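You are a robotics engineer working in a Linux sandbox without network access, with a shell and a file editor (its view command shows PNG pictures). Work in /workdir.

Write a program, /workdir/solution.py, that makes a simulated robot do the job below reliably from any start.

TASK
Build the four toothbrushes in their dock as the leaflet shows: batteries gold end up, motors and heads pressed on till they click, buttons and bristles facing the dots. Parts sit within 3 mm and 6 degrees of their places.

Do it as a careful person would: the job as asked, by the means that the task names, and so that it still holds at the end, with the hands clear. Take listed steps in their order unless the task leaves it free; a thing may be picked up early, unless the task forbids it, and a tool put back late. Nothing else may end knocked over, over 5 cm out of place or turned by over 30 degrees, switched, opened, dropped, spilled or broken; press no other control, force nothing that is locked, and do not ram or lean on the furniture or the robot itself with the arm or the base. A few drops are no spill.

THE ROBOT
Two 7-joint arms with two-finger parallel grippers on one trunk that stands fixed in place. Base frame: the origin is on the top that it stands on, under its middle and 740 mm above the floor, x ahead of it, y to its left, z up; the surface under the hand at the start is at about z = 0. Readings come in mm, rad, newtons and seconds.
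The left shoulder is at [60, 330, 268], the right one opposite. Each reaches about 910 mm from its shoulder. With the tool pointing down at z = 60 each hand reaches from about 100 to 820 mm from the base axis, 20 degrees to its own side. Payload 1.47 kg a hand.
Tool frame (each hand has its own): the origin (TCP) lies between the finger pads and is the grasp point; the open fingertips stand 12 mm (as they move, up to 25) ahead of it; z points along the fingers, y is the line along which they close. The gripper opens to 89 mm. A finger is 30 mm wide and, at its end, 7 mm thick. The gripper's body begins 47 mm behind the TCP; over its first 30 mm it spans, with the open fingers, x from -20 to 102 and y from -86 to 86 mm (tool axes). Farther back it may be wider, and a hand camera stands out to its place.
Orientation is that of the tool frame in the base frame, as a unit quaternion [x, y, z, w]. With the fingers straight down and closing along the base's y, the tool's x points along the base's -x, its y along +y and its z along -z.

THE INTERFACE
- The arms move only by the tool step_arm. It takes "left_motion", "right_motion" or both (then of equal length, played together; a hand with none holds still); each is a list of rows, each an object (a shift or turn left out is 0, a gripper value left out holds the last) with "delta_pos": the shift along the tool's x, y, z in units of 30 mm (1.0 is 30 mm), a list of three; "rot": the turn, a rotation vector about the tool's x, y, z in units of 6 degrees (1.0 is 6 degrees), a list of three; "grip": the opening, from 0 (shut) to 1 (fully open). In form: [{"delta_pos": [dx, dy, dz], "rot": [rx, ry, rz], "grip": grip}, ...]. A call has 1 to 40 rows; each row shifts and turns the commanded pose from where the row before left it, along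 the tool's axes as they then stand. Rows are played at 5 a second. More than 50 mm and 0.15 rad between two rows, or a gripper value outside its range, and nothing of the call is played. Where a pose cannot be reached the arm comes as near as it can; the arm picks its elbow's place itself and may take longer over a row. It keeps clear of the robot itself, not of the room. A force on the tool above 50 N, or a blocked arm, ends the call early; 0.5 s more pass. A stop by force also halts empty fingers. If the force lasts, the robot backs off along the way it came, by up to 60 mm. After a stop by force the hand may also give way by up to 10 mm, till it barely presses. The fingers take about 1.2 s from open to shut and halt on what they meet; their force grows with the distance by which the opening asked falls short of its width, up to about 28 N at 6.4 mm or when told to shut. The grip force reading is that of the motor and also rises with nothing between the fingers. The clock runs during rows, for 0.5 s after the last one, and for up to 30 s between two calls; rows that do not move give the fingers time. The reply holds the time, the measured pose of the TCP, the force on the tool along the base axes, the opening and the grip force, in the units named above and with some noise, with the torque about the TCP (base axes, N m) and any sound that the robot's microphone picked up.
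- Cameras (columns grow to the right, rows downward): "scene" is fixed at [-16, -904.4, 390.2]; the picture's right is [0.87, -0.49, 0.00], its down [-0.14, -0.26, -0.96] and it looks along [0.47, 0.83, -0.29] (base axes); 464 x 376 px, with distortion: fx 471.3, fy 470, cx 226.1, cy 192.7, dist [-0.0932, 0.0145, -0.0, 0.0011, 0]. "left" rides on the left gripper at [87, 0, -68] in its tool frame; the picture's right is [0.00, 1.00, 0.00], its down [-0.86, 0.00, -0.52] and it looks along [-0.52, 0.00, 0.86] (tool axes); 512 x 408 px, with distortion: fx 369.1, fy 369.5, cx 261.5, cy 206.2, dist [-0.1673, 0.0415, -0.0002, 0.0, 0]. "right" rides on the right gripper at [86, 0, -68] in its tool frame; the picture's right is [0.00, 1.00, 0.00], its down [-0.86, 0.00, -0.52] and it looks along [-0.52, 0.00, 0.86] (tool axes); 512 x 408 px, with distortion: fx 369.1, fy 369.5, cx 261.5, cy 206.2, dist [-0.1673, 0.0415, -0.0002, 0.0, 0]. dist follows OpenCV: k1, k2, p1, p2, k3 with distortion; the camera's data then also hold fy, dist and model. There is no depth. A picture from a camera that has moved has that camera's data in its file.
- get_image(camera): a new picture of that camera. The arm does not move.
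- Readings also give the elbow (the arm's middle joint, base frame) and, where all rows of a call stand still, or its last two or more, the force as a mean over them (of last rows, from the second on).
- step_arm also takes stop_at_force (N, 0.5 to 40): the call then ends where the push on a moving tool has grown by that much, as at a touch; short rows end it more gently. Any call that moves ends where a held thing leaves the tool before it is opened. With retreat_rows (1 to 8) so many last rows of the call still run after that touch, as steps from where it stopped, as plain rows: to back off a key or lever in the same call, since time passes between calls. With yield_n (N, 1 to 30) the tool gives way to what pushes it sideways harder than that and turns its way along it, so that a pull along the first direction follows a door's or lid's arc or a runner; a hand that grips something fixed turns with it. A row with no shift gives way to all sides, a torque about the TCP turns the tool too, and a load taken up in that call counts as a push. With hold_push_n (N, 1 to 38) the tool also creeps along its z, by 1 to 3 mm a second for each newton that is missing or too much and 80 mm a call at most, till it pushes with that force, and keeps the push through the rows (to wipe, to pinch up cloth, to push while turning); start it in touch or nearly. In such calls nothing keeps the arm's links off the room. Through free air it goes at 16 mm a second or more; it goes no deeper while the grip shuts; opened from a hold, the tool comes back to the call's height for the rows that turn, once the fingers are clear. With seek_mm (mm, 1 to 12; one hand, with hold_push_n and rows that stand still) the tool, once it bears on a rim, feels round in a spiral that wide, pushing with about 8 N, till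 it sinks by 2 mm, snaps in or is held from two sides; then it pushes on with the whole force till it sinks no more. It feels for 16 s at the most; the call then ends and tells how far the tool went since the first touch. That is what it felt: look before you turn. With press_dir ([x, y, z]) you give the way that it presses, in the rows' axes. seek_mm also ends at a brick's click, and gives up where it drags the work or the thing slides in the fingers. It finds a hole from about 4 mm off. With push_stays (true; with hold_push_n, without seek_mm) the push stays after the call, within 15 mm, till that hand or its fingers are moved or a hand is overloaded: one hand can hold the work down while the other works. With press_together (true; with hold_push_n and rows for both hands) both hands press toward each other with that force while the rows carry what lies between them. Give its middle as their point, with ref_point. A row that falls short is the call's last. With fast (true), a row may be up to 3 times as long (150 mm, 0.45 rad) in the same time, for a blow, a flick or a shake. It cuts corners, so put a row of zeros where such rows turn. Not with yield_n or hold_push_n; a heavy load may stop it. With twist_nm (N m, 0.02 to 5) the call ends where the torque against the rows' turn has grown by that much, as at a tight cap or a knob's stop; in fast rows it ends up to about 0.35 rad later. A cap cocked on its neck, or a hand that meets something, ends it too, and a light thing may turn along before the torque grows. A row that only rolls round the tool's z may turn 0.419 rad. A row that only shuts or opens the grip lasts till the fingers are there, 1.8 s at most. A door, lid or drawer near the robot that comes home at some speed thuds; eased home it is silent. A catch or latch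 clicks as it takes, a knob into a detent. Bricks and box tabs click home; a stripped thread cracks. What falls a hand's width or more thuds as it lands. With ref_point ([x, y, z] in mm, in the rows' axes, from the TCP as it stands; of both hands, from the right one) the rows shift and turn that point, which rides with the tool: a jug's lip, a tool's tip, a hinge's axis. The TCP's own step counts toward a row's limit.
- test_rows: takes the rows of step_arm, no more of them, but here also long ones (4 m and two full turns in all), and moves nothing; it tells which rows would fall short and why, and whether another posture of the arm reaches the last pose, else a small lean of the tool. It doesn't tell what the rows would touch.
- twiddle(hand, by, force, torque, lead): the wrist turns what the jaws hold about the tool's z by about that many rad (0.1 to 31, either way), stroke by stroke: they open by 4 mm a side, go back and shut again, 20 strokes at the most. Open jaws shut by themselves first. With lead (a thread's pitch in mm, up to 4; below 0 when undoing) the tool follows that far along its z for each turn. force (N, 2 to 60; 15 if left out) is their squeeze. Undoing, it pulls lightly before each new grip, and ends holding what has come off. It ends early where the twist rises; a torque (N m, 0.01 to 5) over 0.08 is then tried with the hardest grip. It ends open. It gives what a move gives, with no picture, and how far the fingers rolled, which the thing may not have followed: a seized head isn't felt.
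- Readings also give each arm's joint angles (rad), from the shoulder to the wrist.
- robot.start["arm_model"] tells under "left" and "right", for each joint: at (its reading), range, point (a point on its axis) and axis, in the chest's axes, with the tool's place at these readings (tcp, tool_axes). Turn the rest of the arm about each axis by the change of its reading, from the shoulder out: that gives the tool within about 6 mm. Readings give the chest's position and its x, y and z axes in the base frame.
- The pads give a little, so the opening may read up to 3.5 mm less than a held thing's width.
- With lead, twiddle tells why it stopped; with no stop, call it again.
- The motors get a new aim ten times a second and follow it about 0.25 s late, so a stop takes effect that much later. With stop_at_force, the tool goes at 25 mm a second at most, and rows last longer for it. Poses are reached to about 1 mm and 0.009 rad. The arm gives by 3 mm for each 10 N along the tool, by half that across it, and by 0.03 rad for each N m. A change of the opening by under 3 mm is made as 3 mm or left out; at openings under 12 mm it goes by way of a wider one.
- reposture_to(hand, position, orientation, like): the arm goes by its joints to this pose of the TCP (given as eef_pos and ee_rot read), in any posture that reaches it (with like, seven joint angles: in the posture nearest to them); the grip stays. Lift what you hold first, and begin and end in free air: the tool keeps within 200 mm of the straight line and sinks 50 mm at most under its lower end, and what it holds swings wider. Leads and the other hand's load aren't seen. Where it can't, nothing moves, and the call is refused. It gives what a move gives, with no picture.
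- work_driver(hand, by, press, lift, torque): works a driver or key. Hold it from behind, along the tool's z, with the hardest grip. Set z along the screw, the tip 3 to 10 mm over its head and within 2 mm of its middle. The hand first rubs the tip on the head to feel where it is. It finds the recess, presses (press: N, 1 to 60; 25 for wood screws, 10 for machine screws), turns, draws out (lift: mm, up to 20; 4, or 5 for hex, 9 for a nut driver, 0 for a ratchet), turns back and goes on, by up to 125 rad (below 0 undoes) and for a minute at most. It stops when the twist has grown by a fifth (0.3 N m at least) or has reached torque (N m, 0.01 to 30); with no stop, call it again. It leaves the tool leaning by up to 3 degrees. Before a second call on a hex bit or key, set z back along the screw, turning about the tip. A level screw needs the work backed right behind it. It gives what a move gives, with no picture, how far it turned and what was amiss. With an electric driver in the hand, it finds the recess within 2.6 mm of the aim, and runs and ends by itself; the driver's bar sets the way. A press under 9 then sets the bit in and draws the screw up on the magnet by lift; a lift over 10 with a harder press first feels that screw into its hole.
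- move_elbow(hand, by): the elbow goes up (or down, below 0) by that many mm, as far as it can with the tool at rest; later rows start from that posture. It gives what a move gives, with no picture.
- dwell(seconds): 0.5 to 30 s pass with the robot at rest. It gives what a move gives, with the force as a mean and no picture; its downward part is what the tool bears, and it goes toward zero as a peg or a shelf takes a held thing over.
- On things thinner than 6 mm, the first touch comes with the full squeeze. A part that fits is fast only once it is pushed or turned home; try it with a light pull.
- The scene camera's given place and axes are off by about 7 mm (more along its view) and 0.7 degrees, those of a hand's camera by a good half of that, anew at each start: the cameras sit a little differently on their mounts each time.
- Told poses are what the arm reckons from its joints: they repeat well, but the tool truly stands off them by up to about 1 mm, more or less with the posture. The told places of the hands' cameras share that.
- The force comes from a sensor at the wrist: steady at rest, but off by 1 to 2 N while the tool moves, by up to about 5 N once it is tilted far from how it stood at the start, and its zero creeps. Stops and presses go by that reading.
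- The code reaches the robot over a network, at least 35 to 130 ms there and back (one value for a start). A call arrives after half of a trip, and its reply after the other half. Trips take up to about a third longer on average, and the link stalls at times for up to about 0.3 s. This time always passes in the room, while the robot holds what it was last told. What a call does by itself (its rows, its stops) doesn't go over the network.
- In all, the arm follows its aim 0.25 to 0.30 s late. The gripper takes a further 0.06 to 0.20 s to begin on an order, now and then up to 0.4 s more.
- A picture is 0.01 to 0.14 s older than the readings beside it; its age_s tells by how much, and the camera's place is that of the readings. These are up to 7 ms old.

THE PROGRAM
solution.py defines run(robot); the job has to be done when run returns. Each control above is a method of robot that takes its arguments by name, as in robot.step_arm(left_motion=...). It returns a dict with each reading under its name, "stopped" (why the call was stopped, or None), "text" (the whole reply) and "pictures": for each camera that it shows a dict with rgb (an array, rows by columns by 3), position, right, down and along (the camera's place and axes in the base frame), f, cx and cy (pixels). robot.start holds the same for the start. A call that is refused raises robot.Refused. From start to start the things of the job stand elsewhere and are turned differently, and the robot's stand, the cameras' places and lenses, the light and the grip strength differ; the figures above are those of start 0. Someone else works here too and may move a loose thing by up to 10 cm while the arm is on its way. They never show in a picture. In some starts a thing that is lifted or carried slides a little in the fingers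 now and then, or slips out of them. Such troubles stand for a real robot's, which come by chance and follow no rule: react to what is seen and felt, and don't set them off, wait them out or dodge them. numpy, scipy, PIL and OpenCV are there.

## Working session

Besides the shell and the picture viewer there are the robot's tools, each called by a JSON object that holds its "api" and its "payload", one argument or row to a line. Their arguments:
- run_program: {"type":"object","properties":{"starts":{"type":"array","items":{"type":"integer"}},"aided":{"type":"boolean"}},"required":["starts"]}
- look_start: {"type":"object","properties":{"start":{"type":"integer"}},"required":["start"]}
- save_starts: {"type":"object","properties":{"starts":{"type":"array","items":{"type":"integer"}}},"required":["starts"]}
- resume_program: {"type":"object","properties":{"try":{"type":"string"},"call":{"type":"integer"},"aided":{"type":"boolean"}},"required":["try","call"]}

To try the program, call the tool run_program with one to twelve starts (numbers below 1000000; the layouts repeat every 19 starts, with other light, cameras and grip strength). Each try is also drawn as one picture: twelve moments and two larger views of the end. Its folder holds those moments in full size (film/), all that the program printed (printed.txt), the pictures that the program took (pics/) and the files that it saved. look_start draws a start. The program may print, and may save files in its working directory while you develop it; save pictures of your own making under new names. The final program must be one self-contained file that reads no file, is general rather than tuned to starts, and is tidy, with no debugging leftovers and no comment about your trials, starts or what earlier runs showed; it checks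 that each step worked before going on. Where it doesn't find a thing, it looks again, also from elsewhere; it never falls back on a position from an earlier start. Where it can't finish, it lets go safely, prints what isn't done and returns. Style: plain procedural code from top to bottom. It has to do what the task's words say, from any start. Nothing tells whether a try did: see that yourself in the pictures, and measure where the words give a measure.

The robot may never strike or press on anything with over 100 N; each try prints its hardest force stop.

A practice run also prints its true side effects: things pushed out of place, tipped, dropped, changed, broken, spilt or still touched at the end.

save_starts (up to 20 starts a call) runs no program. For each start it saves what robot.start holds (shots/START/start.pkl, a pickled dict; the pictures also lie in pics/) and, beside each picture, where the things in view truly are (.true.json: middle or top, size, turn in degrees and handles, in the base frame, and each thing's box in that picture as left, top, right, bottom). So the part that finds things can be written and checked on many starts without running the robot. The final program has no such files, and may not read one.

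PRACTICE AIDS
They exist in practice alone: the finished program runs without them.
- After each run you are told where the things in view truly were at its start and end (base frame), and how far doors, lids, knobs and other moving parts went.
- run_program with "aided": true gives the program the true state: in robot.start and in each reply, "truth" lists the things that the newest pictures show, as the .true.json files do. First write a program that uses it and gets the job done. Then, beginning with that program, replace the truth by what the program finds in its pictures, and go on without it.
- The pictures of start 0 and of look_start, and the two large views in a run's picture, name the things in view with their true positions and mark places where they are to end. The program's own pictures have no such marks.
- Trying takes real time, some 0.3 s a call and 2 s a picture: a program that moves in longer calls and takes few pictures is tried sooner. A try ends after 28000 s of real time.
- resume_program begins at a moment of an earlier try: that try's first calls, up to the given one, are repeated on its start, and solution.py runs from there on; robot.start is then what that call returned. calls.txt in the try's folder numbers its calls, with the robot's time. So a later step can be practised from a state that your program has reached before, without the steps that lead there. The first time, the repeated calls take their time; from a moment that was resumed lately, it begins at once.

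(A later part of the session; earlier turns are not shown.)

```bash
cd /workdir; cat src/60_plan.py
```

```text
# ---------------------------------------------------------------- choosing grips and places

def grip_lines(part, direct):
    """The lines along which the pads can bear on a part: start, direction, the tool's headings, measures, cost."""
    kind, p, R = part['kind'], part['p'], part['R']
    cornered = not direct and np.linalg.norm(off_post(middle(part))) < 125  # then any hold will do to draw it out
    if abs(R[2, 2]) > 0.99:
        yaws = heading(R[:, 0]) + np.array([0, 180]) if kind == 'head' else np.arange(0, 360, 15)
        return [(p + aside * unit(off_post(p)), R[:, 2], yaws, GRIPS[kind], aside) for aside in ([0, 3] if cornered else [0])]
    yaws = heading(R[:, 2]) + np.array([0, 180])
    if kind == 'head' and abs(R[2, 0]) < 0.6:
        return [(p + 4.5 * R[:, 0], R[:, 2], yaws, GRIPS[kind]._replace(width=14), 0)]
    lines = [(p, R[:, 2], yaws, GRIPS[kind]._replace(low=0) if cornered else GRIPS[kind], 0)]
    if kind != 'head' and abs(R[2, 2]) < (0.3 if kind == 'ring' else 0.12):
        length, radius = SHAPES[kind][-1].high, SHAPES[kind][0].radius
        by_ends = Grip(length, radius - 5, radius + (10 if kind == 'ring' else 5), 0, 99)
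        lines.append((p + R[:, 2] * length / 2 - radius * UP, UP, yaws + 90, by_ends, 0 if kind == 'ring' else 4))
    return lines


def pad_places(start, direction, grip, R, direct):
    """Points for a tool with this orientation at which the pads bear well on the line, and what each costs."""
    axis, tip = direction @ R, fingertip(grip.width)
    offsets = grid(np.arange(-24, 24.1, 2), [0], tip - np.arange(-14, 38, 1)).reshape(-1, 3)
    foot = offsets - axis * (grip.low + grip.high) / 2
    along = np.arange(0.5, grip.high)
    X = foot[:, None] + along[:, None] * axis
    covered = (np.abs(X[..., 0]) < 15) & (X[..., 2] < tip) & (X[..., 2] > tip - 40)
    bearing = covered & (along > grip.low)
    contact = bearing.sum(1)
    under = ((grid([-15, 15], [0], [tip, tip - 40]).reshape(4, 3) - foot[:, None]) @ axis).min(1)
    off_centre = np.abs((X[..., 0] * bearing).sum(1)) / np.maximum(contact, 1)
    cost = 0.25 * np.maximum(min(20, grip.high - grip.low) - contact, 0) + 0.12 * off_centre
    ok = contact >= min(8, (grip.high - grip.low) / 2)
    if grip.button:
        cost += 2.5 * (covered & (np.abs(along - grip.button) < 4)).any(1)
    if grip.least == 99 and grip.width > 10:
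        ok &= (contact >= grip.high - grip.low - 1) & (off_centre < 11)
    if direct:
        ok &= under >= grip.least
        cost += 0.08 * np.abs(under - grip.best)
    else:
        cost += 0.03 * np.abs(X[:, len(along) // 2, 0]) + 0.03 * np.abs(X[:, len(along) // 2, 2] - tip + 10)
    return -foot[ok] @ R.T + start, cost[ok]


def lean_to_stand(in_hand):
    """How far the tool leans when the held part stands upright."""
    return np.degrees(np.arccos(np.clip(-in_hand[1][2, 2], -1, 1)))


def grasps(part, balls, direct):
    """Ways to grip a part that touch nothing else, the best first; if 'direct', only those fit for its place."""
    found = []
    for start, direction, yaws, grip, extra in grip_lines(part, direct):
        pitches = np.arange(-60, 61, 15) if len(yaws) > 2 else np.arange(-60, 61, 7.5)
        for yaw, pitch in itertools.product(yaws, pitches):
            R = about_z(yaw) @ about_y(pitch) @ DOWN
            lean = lean_to_stand((None, R.T @ part['R']))
            if direct and lean > {'head': 4, 'ring': 46}.get(part['kind'], 61):
                continue
            points, costs = pad_places(start, direction, grip, R, direct)
            costs = costs + extra + (pitch / 30) ** 2 + direct * (lean / 30) ** 2 + abs(wrap(yaw)) / 400
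            costs += 3 * (direct and abs(unit(EYE - 10 * UP) @ R.T @ part['R'][:, 2]) > 0.92)  # seen end on, a slide is hard to tell
            choices = []
            for play in (min(16, 89 - grip.width), 9):
                boxes = gripper_boxes(grip.width + play)
                free = np.flatnonzero(ground_gap(points, R, boxes) > 1.2)
                free = free[np.argsort(costs[free])]
                for i in np.r_[free[:2], free[2:300:12]].astype(int):
                    cost = costs[i] + (play == 9) * 0.7
                    if choices and cost > min(choices)[0]:
                        break
                    gap = gripper_gap(points[i], R, boxes, balls)
                    if gap > 1.8:
                        choices.append((cost + 0.5 * max(8 - gap, 0), i, play))
            if choices:
                cost, i, play = min(choices)
                found.append({'cost': cost, 'p': points[i], 'R': R, 'width': grip.width, 'opening': grip.width + play,
                              'in_hand': ((part['p'] - points[i]) @ R, R.T @ part['R']), 'down': -R[2]})
    return sorted(found, key=lambda grasp: grasp['cost'] + RANDOM.uniform(0, 0.8 * part['setbacks']))


def can_take(hand, grasp, balls):
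    """Whether this hand can come in to a grip: from above or, beside a post, from as steeply as that allows."""
    p, R, boxes = grasp['p'], grasp['R'], gripper_boxes(grasp['opening'])
    for slant in (0, 0.35, 0.7, 1) if np.linalg.norm(off_post(p)) < 135 else [0]:
        grasp['back'] = HOVER * unit((1 - slant) * UP - slant * R[:, 2])
        if all(gripper_gap(p + share * grasp['back'], R, boxes, balls) > 0 for share in (0.3, 0.6, 1)):
            return posture(hand, p, R, balls, grasp['back']) is not None
    return False


def levelled(up):
    """The tool's orientation, at heading 0, at which this direction of the tool's frame points up."""
    return DOWN @ Rotation.align_vectors([-UP], [up])[0].as_matrix()


def lowest_height(part, grasp):
    """How far down the held part's lower end can go in its place before the fingers meet something."""
    place, tip = PLACES[part['kind']], fingertip(grasp['width'])
    under = ((grid([-15, 15], [0], [tip]).reshape(2, 3) - grasp['in_hand'][0]) @ grasp['in_hand'][1][:, 2]).min()
    return max(place.seat, place.shoulder + (0.3 if part['kind'] == 'ring' else 2) - under)


def dock_poses(hand, part, grasp, balls):
    """Poses of the tool that hold the part in its place and can be reached, the best first."""
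    foot, turned = grasp['in_hand']
    level, front = levelled(turned[:, 2]), heading(-S['dock'][1][:, 0])
    yaws = [front - heading(level @ turned[:, 0])] if part['kind'] == 'head' else front + np.arange(0, 360, 15)
    boxes, choices = gripper_boxes(grasp['width'] + 10), []
    for yaw in yaws:
        R = about_z(yaw) @ level
        p = place_of(part, lowest_height(part, grasp)) - R @ foot
        gap = gripper_gap(p + 6 * UP, R, boxes, balls)
        if gap > 2 and ground_gap(p[None], R, boxes)[0] > 0:
            choices.append((abs(wrap(yaw)) / 60 + 0.5 * max(6 - gap, 0), p, R))
    for _, p, R in sorted(choices, key=lambda choice: choice[0]):
        if posture(hand, p, R, balls, 60 * UP) is not None:
            yield p, R


def free_spots(hand, balls):
    """Level spots on this hand's side with room all round, the best first."""
    spots = plan_grid(S['board'][0] + [-60, 0, 0], (220, 480), 0, 20).reshape(-1, 3)
    spots[:, 2] = ground(spots)
    spots = spots[(spots[:, 2] < DOCK_TOP) & (spots[:, 1] * SIDE[hand] > -120) & may_hold_part(spots[None])[0]]
    room = (cdist(spots[:, :2], balls[:, :2]) - balls[:, 3])[:, balls[:, 2] < 200].min(1)
    cost = -np.minimum(room, 70) + np.linalg.norm(spots - [380, 150 * SIDE[hand], 0], axis=1) / 20
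    chosen = []
    for i in np.argsort(cost):
        if len(chosen) < 4 and room[i] > 25 and all(np.linalg.norm(spots[i] - spot) > 70 for spot in chosen):
            chosen.append(spots[i])
    return chosen


def rest_poses(hand, part, grasp, balls):
    """Poses of the tool for setting the held part down in the open: standing if the grip allows it, else lying."""
    kind, (foot, turned) = part['kind'], grasp['in_hand']
    axis, lean = turned[:, 2], lean_to_stand(grasp['in_hand'])
    if kind == 'ring':
        axis, lean = (axis, lean) if lean < 90 else (-axis, 180 - lean)
        up = turn(np.cross(-UP, axis + [1e-6, 0, 0]), np.radians(min(lean, 38))) @ -UP
    else:
        up = axis if lean < 61 else unit(axis * axis[2] - UP + [1e-6, 0, 0])
    if up[2] > -0.48:
        return
    rise = abs(axis @ up)
    height = rise * BODY[kind] / 2 + np.sqrt(max(1 - rise ** 2, 0)) * SHAPES[kind][0].radius
    boxes = gripper_boxes(grasp['width'] + 10)
    for spot, yaw in itertools.product(free_spots(hand, balls), (0, 180, 90, -90, 45, -45, 135, -135)):
        R = about_z(yaw) @ levelled(up)
        p = spot + height * UP - R @ (foot + turned[:, 2] * BODY[kind] / 2)
        drop = max(1 - ground_gap(p[None], R, boxes)[0], 0)
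        p = p + drop * UP
        body = surface(p + R @ foot, R @ turned, SHAPES[kind])[::9]
        if (drop < (12 if kind == 'ring' else 2 if rise > 0.9 else 6) and gripper_gap(p, R, boxes, balls) > 6
                and ball_gap(np.c_[body, np.zeros(len(body))], balls) > 15 and posture(hand, p, R, balls, HOVER * UP) is not None):
            yield p, R


def ways_to_take(part, aims):
    """Hands and grips for a part, a few for each aim: True is to put it in its place, False to set it down."""
    first = nearer_hand(middle(part))
    for direct, hand in itertools.product(aims, (first, OTHER[first])):
        if np.linalg.norm(middle(part)[:2] - S['model'][hand]['point'][0][:2]) > 800:
            continue
        park(OTHER[hand])
        balls = obstacles(hand, middle(part))
        around = obstacles(hand, place_of(part, PLACES[part['kind']].rim), part)
        ways = grasps(part, balls, direct)
        if direct:
            ways = [grasp for grasp in ways if grasp['cost'] < 10.5]
        else:
            ways.sort(key=lambda grasp: lean_to_stand(grasp['in_hand']) > 61 and part['kind'] != 'ring')
        good = (grasp for grasp in ways[:80] if can_take(hand, grasp, balls)
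                and next((dock_poses if direct else rest_poses)(hand, part, grasp, around), None))
        for grasp in itertools.islice(good, 8):
            yield hand, grasp, direct


def suits_next_grip(part, p, R):
    """Whether the part, set down from this pose of the tool, could then be gripped so as to stand it up."""
    foot, turned = part['grasp']['in_hand']
    rested = {**part, 'p': p + R @ foot, 'R': R @ turned}
    if part['kind'] == 'ring' or rested['R'][2, 2] > 0.9:
        return True
    balls = obstacles(part['hand'], middle(rested))
    return any(can_take(part['hand'], grasp, balls)
               for grasp in grasps(rested, balls, False) if grasp['cost'] < 8 and lean_to_stand(grasp['in_hand']) < 50)
```

```bash
cd /workdir; cat src/70_steps.py src/90_run.py src/50_look.py
```

```text
# ---------------------------------------------------------------- handling the parts

def close_on(hand, width):
    """Shuts the fingers and tells whether they hold something that wide."""
    call('step_arm', **{hand + '_motion': [{'grip': 0}]})
    return -3.5 < opening_of(hand) - width < 2.5


def let_go(part, state):
    """Opens the fingers a little, notes where the part is left, and lifts the hand clear of it."""
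    (p, R), (foot, turned) = pose(part['hand']), part['grasp']['in_hand']
    part.update(p=p + R @ foot, R=R @ turned, state=state)
    S['held'] = None
    set_opening(part['hand'], part['grasp']['width'] + 10)
    move(part['hand'], p + 45 * UP, mm=10)


def pick(part, aims=(True, False)):
    """Takes a loose part, and tells whether the grip is fit for putting it in its place."""
    for hand, grasp, direct in ways_to_take(part, aims):
        set_opening(hand, grasp['opening'])
        if reach(hand, grasp['p'], grasp['R'], grasp['back']):
            break
    else:
        part['hemmed_in'] = True
        raise Trouble(f'there is no way to grip the {name(part)}')

    views = [picture(hand)]
    before = dict(part)
    refine(part, views, 1)
    if shows(part, views) < min(FAINT, 0.5 * part['score']):
        raise Trouble(f'the {name(part)} is not where it was')
    axis = 2 if abs(part['R'][2, 2]) < 0.9 else 0
    swivel = about_z(wrap(heading(part['R'][:, axis]) - heading(before['R'][:, axis])) * (axis == 2 or part['kind'] == 'head'))
    p, R = middle(part) + swivel @ (grasp['p'] - middle(before)), swivel @ grasp['R']
    p[2] = grasp['p'][2]

    settle(hand, p + grasp['back'] / 2, R)
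    move(hand, p, R, 3, stop_at_force=5)
    if pose(hand)[0][2] > p[2] + 2.5 or not close_on(hand, grasp['width']):
        set_opening(hand, grasp['opening'])
        move(hand, p + grasp['back'])
        raise Trouble(f'the fingers missed the {name(part)}')

    foot, turned = grasp['in_hand']
    if part['kind'] == 'head':
        front = turned[:, 0] @ np.array([[0, 1, 0], np.cross([0, 1, 0], turned[:, 2])]).T
        turned = turned @ about_z(np.round(heading(front) / 90) * 90 - heading(front)).T
    grasp.update(p=p, R=R, in_hand=(foot + (p - pose(hand)[0])[2] * R[2], turned))
    part.update(state='held', grasp=grasp, hand=hand, carried=False)
    S['held'] = part
    move(hand, p + grasp['back'], mm=12)
    check_hold()
    return direct


def set_down(part):
    """Sets the held part down in the open, from where it can be taken with a better grip, or else where it was."""
    hand, grasp = part['hand'], part['grasp']
    view = picture(hand)
    check_hold()
    fit_held(part, view)
    poses = itertools.islice(rest_poses(hand, part, grasp, obstacles(hand)), 16)
    for p, R in itertools.chain((rest for rest in poses if suits_next_grip(part, *rest)), [(grasp['p'], grasp['R'])]):
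        if reach(hand, p, R, HOVER * UP):
            break
    else:
        p, R = pose(hand)[0] * [1, 1, 0], pose(hand)[1]
    move(hand, p - UP, R, 3, stop_at_force=4)
    check_hold()
    let_go(part, 'loose')


def make_room(part):
    """Takes the nearest loose neighbour of a part elsewhere."""
    near = [other for other in others(part) if other['state'] == 'loose' and not other.get('moved_aside')]
    other = min(near, key=lambda other: np.linalg.norm(middle(other) - middle(part)), default=None)
    if other and np.linalg.norm(middle(other) - middle(part)) < 100:
        other['moved_aside'] = True
        inspect(other)
        pick(other, (False,))
        set_down(other)


def carry_to_place(part):
    """Brings the held part over its place, and gives a picture from there."""
    hand, place, grasp = part['hand'], PLACES[part['kind']], part['grasp']
    poses = itertools.islice(dock_poses(hand, part, grasp, obstacles(hand, place_of(part, place.rim))), 6)
    if not any(reach(hand, p, R, (place.top + 36 - lowest_height(part, grasp)) * UP) for p, R in poses):
        raise Trouble(f'the {name(part)} cannot be brought to its place')
    part['carried'] = True
    return look_at_held(part)


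def look_at_held(part):
    view = picture(part['hand'])
    check_hold()
    fit_held(part, view)
    return view


def line_up(part, view, height):
    """Brings the held part's lower end upright to this height over its target, and gives that target."""
    target, _ = fit_target(part, view)
    foot, turned = part['grasp']['seen']
    R = Rotation.align_vectors([UP], [part['R'][:, 2]])[0].as_matrix() @ view['tool'][1]
    if part['kind'] == 'head':
        R = about_z(heading(-S['dock'][1][:, 0]) - heading(R @ turned[:, 0])) @ R
    settle(part['hand'], target + height * UP - R @ foot, R)
    return target


def insert(part):
    """Carries the held part to its place and lowers it in, feeling round for the opening if it meets the rim."""
    hand, place, grasp = part['hand'], PLACES[part['kind']], part['grasp']
    view = carry_to_place(part)
    if not fit_dock([view]) and not fit_target(part, view)[1]:
        check_dock(OTHER[hand])
        view = carry_to_place(part)
    line_up(part, view, place.top + 12)
    target = line_up(part, look_at_held(part), place.rim + 3)

    # The camera tells least about the direction in which it looks, so the opening is sought mostly along that.
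    R = pose(hand)[1]
    spots = grid(np.arange(-5, 5.1, 0.25), np.arange(-3, 3.1, 0.25), [0]).reshape(-1, 3)
    chance = (1 + ((spots / [1.8, 1, 1]) ** 2).sum(1)) ** -2.5
    spots = spots @ about_z(heading(R[:, 0])).T + target - R @ grasp['seen'][0] * [1, 1, 0]
    near = np.exp(-(cdist(spots, spots) / 0.7) ** 4)

    def depth():
        return place.rim - (pose(hand)[0] + R @ grasp['in_hand'][0])[2]

    for attempt in range(28):
        move(hand, pose(hand)[0] - (place.rim - depth() - lowest_height(part, grasp) + 0.5) * UP, mm=1.5, stop_at_force=4)
        check_hold()
        if depth() < 4.5 and (attempt % 5 == 0 or depth() < -2):
            look_at_held(part)
        if depth() >= 4.5:
            return
        p = pose(hand)[0] * [1, 1, 0]
        chance *= 1 - 0.85 * near[np.linalg.norm(spots - p, axis=1).argmin()]
        lift(hand, max(depth(), 0) + 2.5)
        move(hand, pose(hand)[0] + spots[(near @ chance).argmax()] - p, stop_at_force=4)
    lift(hand, place.top + 25 - place.rim)
    raise Trouble(f'the {name(part)} would not go in')


def press_home(part):
    """Presses the gripped part down, harder each time, till it clicks."""
    for force in (18, 24, 30):
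        if not part['clicked']:
            call('step_arm', **{part['hand'] + '_motion': [{'delta_pos': [0, 0, 0]}] * 6}, hold_push_n=force)


def is_seated(part):
    """Looks whether a part sits in its place, from a second side if the first leaves a doubt."""
    spot = place_of(part, PLACES[part['kind']].top)
    for bearing in (180, 0):
        for view in look_round(part['hand'], spot, (bearing,), 200, 45 if bearing else 25):
            fit_dock([view])
            if fit_seated(part, view):
                if part['kind'] == 'handle' and bore_shows(part, [view]) < 0:
                    turn_over(part)
                return True
    return False


def bring(part):
    """Brings a part from wherever it lies into its place."""
    if part.pop('hemmed_in', False) and part['setbacks'] > 1:
        make_room(part)
    for _ in range(4):
        inspect(part)
        if pick(part):
            break
        set_down(part)
    else:
        raise Trouble(f'the {name(part)} could not be set down for a better grip')
    insert(part)
    if part['kind'] == 'head':
        press_home(part)
    let_go(part, 'docked')
    if not is_seated(part):
        part['state'] = 'lost'
        raise Trouble(f'the {name(part)} does not sit in its place')
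    if tilt_of(part) > 90:
        part['state'] = 'loose'
        pick(part, (False,))
        raise Trouble(f'the {name(part)} was put in upside down')


# ---------------------------------------------------------------- turning and pressing in the dock

def reach_round(part, height):
    """Lowers the open fingers to this height on a part in the dock, with the camera before it; gives the tool's pose."""
    p, R = part['p'] + (height + fingertip(GRIPS[part['kind']].width)) * UP, S['dock'][1] @ DOWN
    for hand in (part['hand'], OTHER[part['hand']]):
        set_opening(hand, GRIPS[part['kind']].width + 10)
        if reach(hand, p, R, HOVER * UP):
            part['hand'] = hand
            settle(hand, p + 20 * UP, R)
            settle(hand, p, R)
            return p, R
    raise Trouble(f'the {name(part)} cannot be reached in the dock')


def turn_hand(hand, degrees):
    """Turns the upright tool on the spot."""
    rows = int(abs(degrees) / 15) + 1
    call('step_arm', **{hand + '_motion': [{'rot': [0, 0, float(-degrees / rows / 6)]}] * rows})


def off_the_dot(bearing):
    return wrap(heading(-S['dock'][1][:, 0]) - bearing)


def click_motor(motor):
    """Turns the motor on its handle till the button faces the dot, and presses it home."""
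    p, R = reach_round(motor, 30)
    hand = motor['hand']
    for attempt in range(12):
        bearing = button_bearing(motor, picture(hand))
        error = 100 * SIDE[hand] if bearing is None else off_the_dot(bearing)
        motor['done'] = motor['clicked'] and abs(error) < 2 + attempt / 6
        if motor['done']:
            break
        if error * SIDE[hand] < -15:
            turn_hand(hand, -error)
        if not close_on(hand, 25):
            break
        turn_hand(hand, error)
        if abs(error) < 15:
            press_home(motor)
        set_opening(hand, 35)
        settle(hand, p, R)
    set_opening(hand, 35)
    lift(hand, HOVER)


def click_head(head, degrees=0):
    """Grips a head on its motor, presses it home and turns it, with the whole brush, by so much."""
    reach_round(head, 48)
    hand = head['hand']
    turn_hand(hand, -degrees)
    if close_on(hand, GRIPS['head'].width):
        press_home(head)
        turn_hand(hand, degrees)
    set_opening(hand, GRIPS['head'].width + 10)
    lift(hand, HOVER)


def face_the_dot(head):
    """Checks that a brush's bristles and button face the dot, turns it if they don't, and tells whether they do."""
    motor = part_below(part_below(head))
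    for _ in range(3):
        front = look_round(head['hand'], place_of(head, 165), (180,), 200, 45)
        refine(head, look_round(head['hand'], place_of(head, 180), (180,), 170, 15))
        bearings = [heading(head['R'][:, 0])] + [button_bearing(motor, view) for view in front]
        errors = np.array([off_the_dot(bearing) for bearing in bearings if bearing is not None])
        S['note']('facing', name(head), errors)
        if np.abs(errors).max() < 4.5 or abs(errors.mean()) < 2:
            break
        click_head(head, errors.mean())
    return np.abs(errors).max() < 6


def install(part):
    """Does what is left to do for one part."""
    S['at_work'] = part
    if part['state'] != 'docked':
        bring(part)
    if part['kind'] == 'motor':
        click_motor(part)
    elif part['kind'] == 'head':
        if not part['clicked']:
            click_head(part)
        part['done'] = part['clicked'] and face_the_dot(part)
    else:
        part['done'] = True
    if not part['done']:
        if not is_seated(part):
            part['state'] = 'lost'
        raise Trouble(f'the {name(part)} is not yet clicked on facing its dot')


def recover(part):
    """After a setback: empties the hand, and finds out where a part that was lost has gone."""
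    if S['held']:
        set_down(S['held'])
    if part['state'] == 'lost' and part.get('carried') and is_seated(part):
        part['state'] = 'docked'
    if any(other['state'] == 'lost' for other in S['parts']):
        survey()


# ---------------------------------------------------------------- the job

def attempt(step, *arguments):
    """Runs a step; if it fails, prints why. Tells whether it worked."""
    try:
        step(*arguments)
        return True
    except (Trouble, S['robot'].Refused) as trouble:
        print(f'Setback: {trouble}')
        return False


def run(robot):
    S.update(robot=robot, last=robot.start, model=robot.start['arm_model'], chest=np.array(robot.start['chest position']),
             mount={hand: np.zeros(6) for hand in SIDE}, white={}, parts=[], cloths=[], decoys=[], held=None, at_work={})
    # Till they are found, the hands keep clear of these as if they stood in the middle of the work space.
    S.update(dock=(np.array([310., 0, DOCK_TOP]), np.eye(3)), board=(np.array([340., 0, BOARD_TOP]), np.eye(3)),
             leaflet=(np.array([490., 0, 0]), np.eye(3)))
    if not any(attempt(get_bearings) for _ in range(3)):
        print('Not done: none of the toothbrushes is built.')
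        return

    for kind in SHAPES:
        waiting = [part for part in S['parts'] if part['kind'] == kind
                   and (kind == 'handle' or part_below(part)['state'] == 'docked')]
        while waiting:
            part = waiting.pop(0)
            if not attempt(install, part):
                part['setbacks'] += 1
                any(attempt(recover, part) for _ in range(3))
                if part['setbacks'] < 7:
                    waiting.append(part)

    for hand in SIDE:
        attempt(park, hand)
    left = [f"{name(part)} of brush {part['hole'] + 1}" for part in S['parts'] if not part['done']]
    print('Not done: ' + ', '.join(left) if left else 'All four toothbrushes are built.')
# ---------------------------------------------------------------- looking

def picture(hand):
    call('dwell', seconds=0.5)
    return make_view(S['robot'].get_image(camera=hand)['pictures'][hand], hand, pose(hand), opening_of(hand))


def look_from(hand, eye, target, yaw):
    """A picture with the camera at 'eye' and the target clear of the fingers, or None if the hand can't go there."""
    along = unit(target - eye)
    across = unit(np.cross(along, np.cross(about_z(yaw)[:, 1], along)))
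    R = np.stack([np.cross(across, along), across, along], 1) @ about_y(21)
    p = eye - R @ EYE
    boxes = gripper_boxes(89)
    park(OTHER[hand])
    if gripper_gap(p, R, boxes, obstacles(hand)) < 22 or ground_gap(p[None], R, boxes)[0] < 60 or not travel(hand, p, R):
        return None
    set_opening(hand, 89)
    return picture(hand)


def look_round(hand, target, bearings, distance=200, tilt=33):
    """Pictures of a point from about these sides, by this hand or, where it cannot get there, by the other."""
    hands, views = [one for one in (hand, OTHER[hand]) if not holds(one)], []
    for bearing in bearings:
        for one, farther, aside, twist in itertools.product(hands, (0, 40, 90), (0, 30, -30), (0, 50, -50)):
            eye = target + (distance + farther) * about_z(bearing + aside) @ about_y(tilt) @ UP
            view = look_from(one, eye, target, bearing + aside + twist + 180)
            if view:
                views.append(view)
                break
    return views


def survey_views(hand):
    """Pictures of this hand's half of the table, from slightly other places each time."""
    views = []
    for y, eye_x, target_x in ((80, -30, -120), (80, 20, 150), (260, 20, 150), (260, -30, -120), (440, -30, -120), (440, 20, 150)):
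        station = S['board'][0] + [-32, SIDE[hand] * y, 0] + RANDOM.uniform(-25, 25, 3) * [1, 1, 0]
        yaw = SIDE[hand] * np.clip((SIDE[hand] * station[1] - 180) * 0.12, 0, 45)
        views.append(look_from(hand, station + [eye_x, 0, 400], station + [target_x, 0, 0], yaw))
    return [view for view in views if view]


def find_dock(hand, centre, span):
    """Looks for the dock from high above, round this point."""
    for dx, dy in ((0, 0), (-70, 0), (0, 130), (0, -130), (70, 0)):
        view = look_from(hand, centre + [dx - 40, dy, 420], centre + [dx, dy, 0], 0)
        if view:
            score, dock = match_dock(view, centre + [dx, dy, 0], span, range(-36, 37, 4), [0], 3)
            if score > (0.4 if others() else 0.6):
                shift_dock(*dock)
                return view
    raise Trouble('the dock was not found')


def check_dock(hand):
    """Makes sure that the dock is where it is thought to be."""
    for _ in range(3):
        views = look_round(hand, S['dock'][0], (180,), 270, 25)
        if views and fit_dock(views):
            return
        find_dock(hand, S['dock'][0], 120)
    raise Trouble('the dock does not show clearly')


def get_bearings():
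    """Finds the dock, sets both cameras right by it, and then finds everything else."""
    find_dock('right', S['dock'][0], 170)
    views = []
    for hand in ('left', 'right'):
        side = SIDE[hand]
        S['board'] = (S['dock'][0] + S['dock'][1] @ [32, 0, BOARD_TOP - DOCK_TOP], S['dock'][1])
        close = []
        for higher in (0, 40, 80):
            for x, y, yaw in ((-130, 0, 0), (0, 60, 10), (0, 110, 90), (40, 0, 180), (0, -90, 235)):
                eye = S['dock'][0] + [x, side * y, 225 + higher]
                close.append(look_from(hand, eye, S['dock'][0], side * yaw))
            close.append(look_from(hand, S['dock'][0] + [-30, side * 60, 330], S['dock'][0] + [-60, side * 110, 0], 0))
            close = [view for view in close if view]
            if calibrate(hand, close):
                break
        else:
            raise Trouble(f'the {hand} camera does not show the dock well enough')
        wide = survey_views(hand)
        balance(hand, close + wide)
        views += close + wide
    S['board'] = (S['dock'][0] + S['dock'][1] @ [32, 0, BOARD_TOP - DOCK_TOP], S['dock'][1])
    S['leaflet'], S['cloths'] = find_leaflet(views), find_cloths(views)
    for hole, colour in enumerate(read_dots(views)):
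        for kind, paint in zip(SHAPES, (colour, 'gold', colour, RING_FOR[colour], colour)):
            S['parts'].append({'kind': kind, 'colour': paint, 'hole': hole, 'state': 'lost', 'setbacks': 0, 'clicked': False, 'done': False})
    find_parts(views, S['parts'])


def survey():
    """Looks over the whole table again for all parts that are not yet in the dock."""
    views = survey_views('left') + survey_views('right')
    check_dock('right')
    S['cloths'] = find_cloths(views)
    find_parts(views, [part for part in S['parts'] if part['state'] != 'docked'])
    S['decoys'] = []


def nearer_hand(X):
    return 'left' if X[1] > 0 else 'right'


def find_open_end(handle, views):
    """Makes the handle's z axis run to its open end; one that lies is also looked at from low before each end."""
    if abs(handle['R'][2, 2]) < 0.5:
        ends = heading(handle['R'][:, 2]) + np.array([0, 180])
        views = views + look_round(nearer_hand(middle(handle)), middle(handle), ends, 190, 55)
    other_way = dict(handle)
    turn_over(other_way)
    if bore_shows(handle, views) < bore_shows(other_way, views):
        turn_over(handle)


def inspect(part):
    """Takes a close look at a loose part and its neighbours; searches for it if it is not where it was."""
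    for _ in range(5):
        if part['state'] == 'lost':
            survey()
        if part['state'] == 'lost':
            continue
        spot = middle(part)
        bearings = heading(part['R'][:, 2]) + np.array([0, 180, 90]) if abs(part['R'][2, 2]) < 0.95 else (180, 60, -60)
        if np.linalg.norm(off_post(spot)) < 150:
            bearings = heading(off_post(spot)) + np.array([0, 50, -50])
        views = look_round(nearer_hand(spot), spot, bearings)
        found = search(part, views, spot, (30, 30)) if views else {'score': 0}
        if found['score'] > CLEAR:
            part.update(found)
            refine(part, views)
            if part['kind'] == 'handle':
                find_open_end(part, views)
            for other in others(part):
                if other['state'] == 'loose' and np.linalg.norm(middle(other) - spot) < 110:
                    found = search(other, views, middle(other), (20, 20))
                    if found['score'] > CLEAR:
                        other.update(found)
            return
        found = search(part, views, spot, (140, 140)) if views else found
        if found['score'] > CLEAR:
            part.update(found)
        else:
            part['state'] = 'lost'
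            S['decoys'].append(spot)
    raise Trouble(f'the {name(part)} was not found')
```

```bash
cd /workdir; cat dev/trace.py dev/mkres.py dev/build.sh; ls runs | tail -12
```

```text
# ---- development tracing
import sys,pickle,time,traceback
_print=print
np.set_printoptions(precision=1,suppress=True,linewidth=200)
_LOG=open('log.txt','w');_N={'call':0,'pic':0,'depth':0}
def note(*a):
    print(f"[{_N['call']}|{_N['pic']}] "+' '*_N['depth']+' '.join(str(x) for x in a),file=_LOG,flush=True)
S['note']=note
def _short(x):
    if isinstance(x,dict):return name(x) if 'kind' in x else 'view' if 'lab' in x else ('score %.2f'%x['score']+(' p%s tilt %.0f'%(x['p'],tilt_of(x)) if 'p' in x else '')) if 'score' in x else 'dict'
    if isinstance(x,(list,tuple)):return '('+','.join(_short(y) for y in x[:4])+')'
    if isinstance(x,np.ndarray):return 'R(yaw %.1f pitch %.1f)'%(wrap(heading(x[:,1])-90),np.degrees(np.arcsin(np.clip(x[2,0],-1,1)))) if x.shape==(3,3) else str(x) if x.size<8 else 'arr'
    if isinstance(x,float):return '%.2f'%x
    return str(x)
def _wrap(n,before=False,extra=None):
    f=globals()[n]
    def g(*a,**k):
        if before:note('>',n,*map(_short,a))
        _N['depth']+=1
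        try:r=f(*a,**k)
        except Trouble as t:
            note('TROUBLE',n,t);raise
        finally:_N['depth']-=1
        if not before:note(n,*map(_short,a),'->',_short(r),extra(*a) if extra else '')
        return r
    globals()[n]=g
class _Robot:
    def __init__(s,r):s.r=r;s.start=r.start;s.Refused=r.Refused
    def __getattr__(s,n):
        def g(**k):
            _N['call']+=1
            try:r=getattr(s.r,n)(**k)
            except s.Refused as e:_N['call']-=1;note('REFUSED',n,str(e)[:100],*([np.round(x,2).tolist() for x in(joint_angles(k['hand']),k['like'],pose(k['hand'])[0],k['position'])] if n=='reposture_to' else []));raise
            if n=='get_image':
                _N['pic']+=1;h=k['camera'];_N['truth']=r.get('truth')
                keepS={a:b for a,b in S.items() if a not in('robot','last','note')}
                pickle.dump({'pic':r['pictures'][h],'truth':r.get('truth'),'last':{a:b for a,b in S['last'].items() if a not in('pictures','truth','arm_model')},'hand':h,'S':keepS,'call':_N['call']},open(f"{_N['pic']:03d}.pkl",'wb'))
            elif n=='test_rows':
                if 'every row' not in r['text']:note('TEST',_N.get('goal',''),r['text'].split('short:')[-1][:250].replace('the arm would meet ','').replace('posture','post.').replace(' reaches the last pose',''))
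            elif r['stopped'] or 'heard' in r['text']:
                h=k.get('hand') or ('left' if 'left_motion' in k else 'right')
                note('  stop' if r['stopped'] else '  sound',r[h+'_eef_pos'],r[h+'_force'],'' if 'as was asked' in str(r['stopped']) else r['stopped'],[l for l in r['text'].split('\n') if 'heard' in l])
            if n not in('test_rows','get_image') and S.get('held'):
                h=S['held']['hand'];o=r[h+'_opening']
                if abs(o-_N.get('op',o))>0.4 and _N.get('who') is S['held']['grasp']:note('  OPENING',_N['op'],'->',o,r[h+'_grip_force'])
                _N['op'],_N['who']=o,S['held']['grasp']
            return r
        return g
_HALF={'handle':39,'battery':25,'motor':37,'ring':4.5,'head':38}
def _true(q,p=None,R=None):
    p,R=(q['p'],q['R']) if p is None else (p,R)
    c=p+R@[2*(q['kind']=='head'),0,_HALF[q['kind']]]
    T=[t for t in _N.get('truth') or [] if 'centre' in t and q['kind'] in t['name'] and (q['kind']=='battery' or q['colour'] in t['name'])]
    if not T:return ' T?'
    t=min(T,key=lambda t:np.linalg.norm(t['centre']-c));e=t['centre']-c
    if q['kind']=='battery' and np.linalg.norm(e)>35:return ' T?'
    return ' T%s tilt %s yaw %s'%(e,t['tilt'],t['yaw'])+(' OFF' if np.linalg.norm(e)>3 else '')
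def _held(q,v):
    f,t=q['grasp']['in_hand'];tp,tR=v['tool']
    return 'd %s'%(q['grasp']['seen'][0]-f)+' foot %s'%f+_true(q,tp+tR@f,tR@t)+' vs %.0f'%tilt_of({'R':tR@t})
def _inh(p,*a):
    f,t=p['grasp']['in_hand'];return 'in_hand %s axis %s'%(f,np.round(t[:,2]*57.3,1))
for _n in('install','survey','inspect','insert','set_down','click_motor','get_bearings','check_dock','recover','make_room','click_head'):_wrap(_n,True)
_wrap('button_bearing',extra=lambda q,v:_true(q))
for _n in('fit_target','fit_dock','shows','bore_shows'):_wrap(_n)
_wrap('close_on',extra=lambda h,w:'%.1f'%opening_of(h))
_wrap('press_home',extra=lambda q:'%s %s %s'%(q['clicked'],pose(q['hand'])[0],S['last'][q['hand']+'_force']))
_wrap('calibrate',extra=lambda h,v:'%s %s %.1f'%(S['mount'][h],S['dock'][0],heading(S['dock'][1][:,0])))
_wrap('fit_held',extra=_held)
_wrap('is_seated',extra=lambda q:_true(q))
_wrap('refine',extra=lambda p,*a:'score %.2f mid %s tilt %.0f head %.0f'%(p['score'],middle(p),tilt_of(p),heading(p['R'][:,2 if tilt_of(p)%180>1 else 0]))+_true(p))
_wrap('pick',extra=lambda p,*a:p['hand']+' '+_inh(p)+' cost %.1f %s op %.1f'%(p['grasp']['cost'],_short(p['grasp']['R']),opening_of(p['hand'])))
_wrap('find_parts',extra=lambda v,P:' '.join('%s:%s'%(q['kind'][:2],'--' if q['state']=='lost' else '%d'%(100*q['score'])) for q in P))
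_wrap('let_go',extra=lambda p,s:'%s tilt %.1f'%(p['p'],tilt_of(p)))
_move,_inr=move,in_reach
def _rel(p,R):return 'p%s r %.0f yaw %.0f pitch %.0f'%(p,np.linalg.norm(off_post(p)),wrap(heading(R[:,1])-90-heading(off_post(p))),np.degrees(np.arcsin(R[2,0])))
def in_reach(h,p,R):
    _N['goal']=h[0]+' '+_rel(p,R)+' q'+str(joint_angles(h));return _inr(h,p,R)
def move(h,p,R=None,*a,**k):
    r=_move(h,p,R,*a,**k)
    if not r and np.linalg.norm(pose(h)[0]-p)>2.4:note('  SHORT',h[0],_rel(p,pose(h)[1]),'by',pose(h)[0]-p,joint_angles(h),S['last']['text'][:90].replace('\n',' '))
    return r
_run=run
def run(robot):
    t0=time.time();c0=time.process_time()
    try:_run(_Robot(robot))
    except Exception:
        note('CRASH',traceback.format_exc());print('CRASH',traceback.format_exc()[-300:])
    note('END real %.0f cpu %.0f sim %.0f'%(time.time()-t0,time.process_time()-c0,S['last']['t']))
# usage: mkres.py run_suffix:picture[:name,name] ...; builds a solution.py that goes on from any of these pictures
import sys,glob,pickle,base64,subprocess
ALL=[]
for a in sys.argv[1:]:
    a=a.split(':');r=glob.glob(f'/workdir/runs/*{a[0]}')[-1];n=int(a[1])
    d=pickle.load(open(f'{r}/{n:03d}.pkl','rb'))
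    calls=[l.split()[0] for l in open(r+'/calls.txt') if 'get_image' in l]
    ALL.append((d['last']['t'],d['S'],a[2].split(',') if a[2:] else []));print(r.split('/')[-1],'call',calls[n-1])
subprocess.run('bash /workdir/dev/build.sh',shell=True)
open('/workdir/solution.py','a').write('''
import base64
_ALL=pickle.loads(base64.b64decode(%r))
def get_bearings():
    S.update(_SAVED)
    for q in S['parts']:q['setbacks']=0
_inst=install
def install(part):
    if part['done'] or (_ONLY and not any(o in name(part)+str(part['hole']) for o in _ONLY)):return
    if part['setbacks']>1:return
    _inst(part)
_run2=run
def run(robot):
    global _SAVED,_ONLY
    _,_SAVED,_ONLY=min(_ALL,key=lambda a:abs(a[0]-robot.start['t']))
    robot.start.update({'arm_model':_SAVED['model'],'chest position':_SAVED['chest']})
    _run2(robot)
'''%base64.b64encode(pickle.dumps(ALL)).decode())
cd /workdir; cat src/*.py dev/trace.py > solution.py; python3 -m py_compile solution.py && echo built
021_start75
022_start0
023_start0
024_start81
024_start82
024_start86
024_start94
025_start94
026_start0
027_start0
028_start94
029_start94
```

```bash
cd /workdir; export OMP_NUM_THREADS=1 OPENBLAS_NUM_THREADS=1; python3 dev/mkres.py "024_start94:155:green ring,battery" "024_start81:167:yellow ring" "024_start86:171:green ring"; cut -c1-260 runs/029_start94/log.txt | head -90
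```

```text
built
024_start94 call 1102
024_start81 call 1107
024_start86 call 1081
[0|0] > install gold battery
[0|0]  > inspect gold battery
[29|3]   refine gold battery (view,view,view) -> None score 0.43 mid [124.6 256.    6.7] tilt 90 head 178 T[2.1 0.9 0.3] tilt 90 yaw 88.0
[40|3]   TEST l p[139.3 255.4  81.8] r 109 yaw -139 pitch -30 q[ 1.4 -1.4 -0.9  2.9 -0.4  1.8  1.2]  row 3 (row 3: the robot's body; short by 22.0 mm and 0.0 rad; no clear post. from here; it does with the tool turned by [-0.017, -0.262, 0.0] rad about the bas
[48|3]   TEST l p[141.8 255.3  29.3] r 111 yaw 40 pitch 45 q[ 1.3 -0.4 -1.1  2.8 -0.1  1.3 -2.7]  row 2 (row 2: the robot's body; short by 21.0 mm and 0.0 rad; another post. of the arm)
[58|3]   TEST l p[135.3 255.6  26.5] r 106 yaw 42 pitch 60 q[-1.   0.5  1.2  2.6 -0.2  1.4 -2.6]  row 2 (row 2: the robot's body; short by 19.0 mm and 0.0 rad; no clear post. from here; it does with the tool turned by [-0.122, 0.0, 0.227] rad about the base ax
[66|3]   TEST r p[155.1 254.8 170. ] r 121 yaw 36 pitch 53 q[ 1.   0.7 -0.1  1.4  0.8  1.7 -2.3]  row 3 (row 3: the other arm; short by 25.0 mm and 0.0 rad; no clear post. from here; it does with the tool turned by [0.017, 0.262, 0.0] rad about the base axes)
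[69|3]   TEST r p[155.5 254.8 170. ] r 122 yaw -144 pitch -22 q[ 1.2  0.5 -0.   1.6  0.4  1.3  1. ]  row 2, 3 (row 2: the other arm; short by 13.0 mm and 0.0 rad; no clear post. from here; it does with the tool turned by [0.017, 0.524, 0.0] rad about the base 
[71|3]   TEST r p[139.3 255.4 170. ] r 109 yaw -139 pitch -30 q[ 1.1  0.5 -0.   1.6  0.5  1.3  1. ]  row 3, 4 (row 3: the other arm; short by 21.0 mm and 0.0 rad; no clear post. from here; it does with the tool turned by [0.017, 0.524, 0.0] rad about the base 
[74|3]   TEST r p[168.2 254.3 170. ] r 132 yaw 33 pitch 45 q[ 1.   0.7 -0.1  1.3  0.7  1.6 -2.3]  row 2, 3 (row 2: the other arm; short by 4.0 mm and 0.0 rad; no clear post. from here; it does with the tool turned by [0.017, 0.262, 0.0] rad about the base axes
[80|3]   TEST r p[135.3 255.6  26.5] r 106 yaw 42 pitch 60 q[ 0.7  1.1  0.5  1.2  0.5  1.4 -2.2]  row 2 (row 2: the robot's body; short by 19.0 mm and 0.0 rad; no clear post. from here; it does with the tool turned by [-0.017, -0.262, 0.0] rad about the base a
[80|3]   TROUBLE pick there is no way to grip the gold battery
[80|3]  TROUBLE install there is no way to grip the gold battery
[80|3] > recover gold battery
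[80|3] > install gold battery
[80|3]  > inspect gold battery
[110|6]   refine gold battery (view,view,view) -> None score 0.44 mid [124.7 256.    6.7] tilt 91 head 178 T[2.1 1.  0.3] tilt 90 yaw 88.0
[120|6]   TEST l p[143.9 255.2  81.5] r 112 yaw -141 pitch -30 q[ 0.  -0.9  0.3  2.9  0.3  1.7  0.1]  row 3 (row 3: the robot's body; short by 22.0 mm and 0.0 rad; no clear post. from here; it does with the tool turned by [0.157, -0.192, -0.087] rad about the 
[130|7]   refine gold battery (view) 1 -> None score 0.44 mid [124.7 256.3   6.7] tilt 91 head 178 T[2.1 0.6 0.3] tilt 90 yaw 88.0
[130|7]   shows gold battery (view) -> 0.18 
[132|7]     SHORT l p[141.8 255.8  29.3] r 110 yaw 40 pitch 45 by [ 5.1 -0.5 17.9] [ 1.4 -0.3 -1.2  2.9 -0.   1.1 -2.8] t: 1975.2 left_eef_pos: [146.9, 255.3, 47.2] left_ee_rot: [0.015, 0.924, 0.005, -0.382] le
[133|7]   TROUBLE pick the fingers missed the gold battery
[133|7]  TROUBLE install the fingers missed the gold battery
[133|7] > recover gold battery
[133|7] > install green ring
[133|7]  > inspect green ring
[158|10]   refine green ring (view,view,view) -> None score 0.70 mid [  80.6 -257.6    4.5] tilt 0 head 0 T[0.4 1.6 0.5] tilt 0 yaw 146.0
[174|11]   refine green ring (view) 1 -> None score 0.70 mid [  80.9 -257.     4.5] tilt 0 head 0 T[0.1 1.  0.5] tilt 0 yaw 146.0
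[174|11]   shows green ring (view) -> 0.55 
[177|11]     SHORT r p[  85.4 -240.7   26.4] r 93 yaw 1 pitch 60 by [1.8 7.1 7.6] [ 2.6  0.8 -1.2  2.6  0.6  1.5  2.5] t: 2050.8 left_eef_pos: [369.8, 639.7, 380.1] left_ee_rot: [-0.706, 0.708, -0.001, 0.001] 
[178|11]   TROUBLE pick the fingers missed the green ring
[178|11]  TROUBLE install the fingers missed the green ring
[178|11] > recover green ring
[178|11] > install green ring
[178|11]  > inspect green ring
[199|14]   refine green ring (view,view,view) -> None score 0.69 mid [  80.6 -257.6    4.5] tilt 0 head 0 T[0.4 1.6 0.5] tilt 0 yaw 146.0
[213|14]   TEST r p[  85.  -241.2   26.4] r 92 yaw 1 pitch 60 q[ 2.7  0.8 -1.3  2.5  0.5  1.6  2.6]  row 2 (row 2: the robot's body; short by 11.0 mm and 0.0 rad; another post. of the arm)
[229|14]   TEST l p[  85.  -241.2   26.4] r 92 yaw 1 pitch 60 q[ 1.8  0.8 -0.6  2.4 -0.6 -1.2  0.4]  row 2 (row 2: the robot's body; short by 13.0 mm and 0.0 rad; another post. of the arm)
[229|14]   TROUBLE pick there is no way to grip the green ring
[229|14]  TROUBLE install there is no way to grip the green ring
[229|14] > recover green ring
[235|14] END real 237 cpu 32 sim 2163
```

{"api": "resume_program", "payload": {
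  "try": "024_start81",
  "call": 1107,
  "aided": true
}}

```text
start 81: the program ran to its end; ended at 1899 s after 171 calls; force stops 0; side effects: none; picture: runs/030_start81/film.png
truly, at the start (base frame, mm): blue brush handle middle [336.0, 349.0, 51.0], turned -144.0 degrees; toothbrush battery middle [191.0, -66.0, 37.0], turned -88.0 degrees; pink brush handle middle [412.0, 28.0, 51.0], turned 6.0 degrees; toothbrush battery middle [203.0, 226.0, 37.0], turned -171.0 degrees; green name ring middle [273.0, -350.0, 17.0], turned 96.0 degrees; orange brush handle middle [508.0, 307.0, 12.0], turned -107.0 degrees; toothbrush battery middle [263.0, 250.0, 37.0], turned 114.0 degrees; purple name ring middle [148.0, -106.0, 10.0], turned -92.0 degrees; teal brush handle middle [326.0, 432.0, 51.0], turned -26.0 degrees; toothbrush battery middle [267.0, 396.0, 37.0], turned -90.0 degrees; red name ring middle [184.0, -148.0, 17.0], turned -18.0 degrees; blue brush motor middle [444.0, -53.0, 24.0], turned 169.0 degrees; blue brush head middle [310.0, -294.0, 50.0], turned -90.0 degrees; pink brush motor middle [353.0, -287.0, 24.0], turned -166.0 degrees; pink brush head middle [310.0, -170.0, 50.0], turned -90.0 degrees; orange brush motor middle [391.0, -133.0, 24.0], turned 104.0 degrees
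truly, at the end (base frame, mm): blue brush handle middle [280.0, 111.0, 59.0], turned -146.0 degrees; yellow name ring middle [279.0, 110.0, 149.0], turned -60.0 degrees; pink brush handle middle [280.0, 50.0, 59.0], turned 6.0 degrees; green name ring middle [273.0, -350.0, 17.0], turned 96.0 degrees; orange brush handle middle [280.0, -9.0, 59.0], turned -80.0 degrees; purple name ring middle [148.0, -106.0, 10.0], turned -91.0 degrees; teal brush handle middle [280.0, -70.0, 59.0], turned -40.0 degrees; red name ring middle [184.0, -148.0, 17.0], turned -18.0 degrees; blue brush motor middle [280.0, 111.0, 135.0], turned -89.0 degrees; blue brush head middle [310.0, -294.0, 50.0], turned -90.0 degrees; pink brush motor middle [280.0, 50.0, 135.0], turned -90.0 degrees; pink brush head middle [310.0, -170.0, 50.0], turned -90.0 degrees; orange brush motor middle [280.0, -9.0, 135.0], turned -93.0 degrees; orange brush head middle [310.0, -356.0, 50.0], turned -90.0 degrees; teal brush motor middle [280.0, -70.0, 135.0], turned -89.0 degrees; teal brush head middle [310.0, -232.0, 50.0], turned -90.0 degrees
Not done: blue head of brush 1, green ring of brush 2, pink head of brush 2, purple ring of brush 3, orange head of brush 3, teal motor of brush 4, red ring of brush 4, teal head of brush 4
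```

{"api": "resume_program", "payload": {
  "try": "024_start86",
  "call": 1081,
  "aided": true
}}

```text
start 86: the program ran to its end; ended at 1963 s after 227 calls; force stops 0; side effects: none; picture: runs/031_start86/film.png
truly, at the start (base frame, mm): blue brush handle middle [458.0, 249.0, 51.0], turned 89.0 degrees; toothbrush battery middle [254.0, 94.0, 37.0], turned 150.0 degrees; yellow name ring middle [227.0, -412.0, 17.0], turned 170.0 degrees; pink brush handle middle [501.0, 86.0, 35.0], turned 40.0 degrees; toothbrush battery middle [266.0, 132.0, 37.0], turned -139.0 degrees; green name ring middle [131.0, -395.0, 5.0], turned 50.0 degrees; orange brush handle middle [289.0, 191.0, 51.0], turned 135.0 degrees; toothbrush battery middle [190.0, 98.0, 37.0], turned -74.0 degrees; teal brush handle middle [330.0, 327.0, 51.0], turned -169.0 degrees; toothbrush battery middle [184.0, 136.0, 37.0], turned -64.0 degrees; red name ring middle [220.0, -527.0, 5.0], turned 112.0 degrees; blue brush motor middle [466.0, -182.0, 25.0], turned -53.0 degrees; blue brush head middle [310.0, -394.0, 50.0], turned -90.0 degrees; pink brush motor middle [367.0, -422.0, 25.0], turned -90.0 degrees; pink brush head middle [310.0, -270.0, 50.0], turned -90.0 degrees; orange brush motor middle [407.0, -226.0, 25.0], turned 140.0 degrees
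truly, at the end (base frame, mm): blue brush handle middle [280.0, 10.0, 59.0], turned 91.0 degrees; yellow name ring middle [280.0, 11.0, 149.0], turned 88.0 degrees; pink brush handle middle [280.0, -50.0, 59.0], turned 31.0 degrees; green name ring middle [131.0, -395.0, 5.0], turned 50.0 degrees; orange brush handle middle [280.0, -110.0, 59.0], turned 135.0 degrees; teal brush handle middle [280.0, -170.0, 59.0], turned -171.0 degrees; red name ring middle [220.0, -527.0, 5.0], turned 112.0 degrees; blue brush motor middle [280.0, 10.0, 135.0], turned -90.0 degrees; blue brush head middle [310.0, -394.0, 50.0], turned -90.0 degrees; pink brush motor middle [280.0, -50.0, 135.0], turned -89.0 degrees; pink brush head middle [310.0, -270.0, 50.0], turned -90.0 degrees; orange brush motor middle [280.0, -110.0, 135.0], turned -89.0 degrees; orange brush head middle [310.0, -456.0, 50.0], turned -90.0 degrees; teal brush motor middle [280.0, -170.0, 135.0], turned -89.0 degrees; teal brush head middle [310.0, -332.0, 50.0], turned -90.0 degrees
Setback: there is no way to grip the green ring
Setback: there is no way to grip the green ring
Not done: yellow ring of brush 1, blue head of brush 1, green ring of brush 2, pink head of brush 2, purple ring of brush 3, orange head of brush 3, red ring of brush 4, teal head of brush 4
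```

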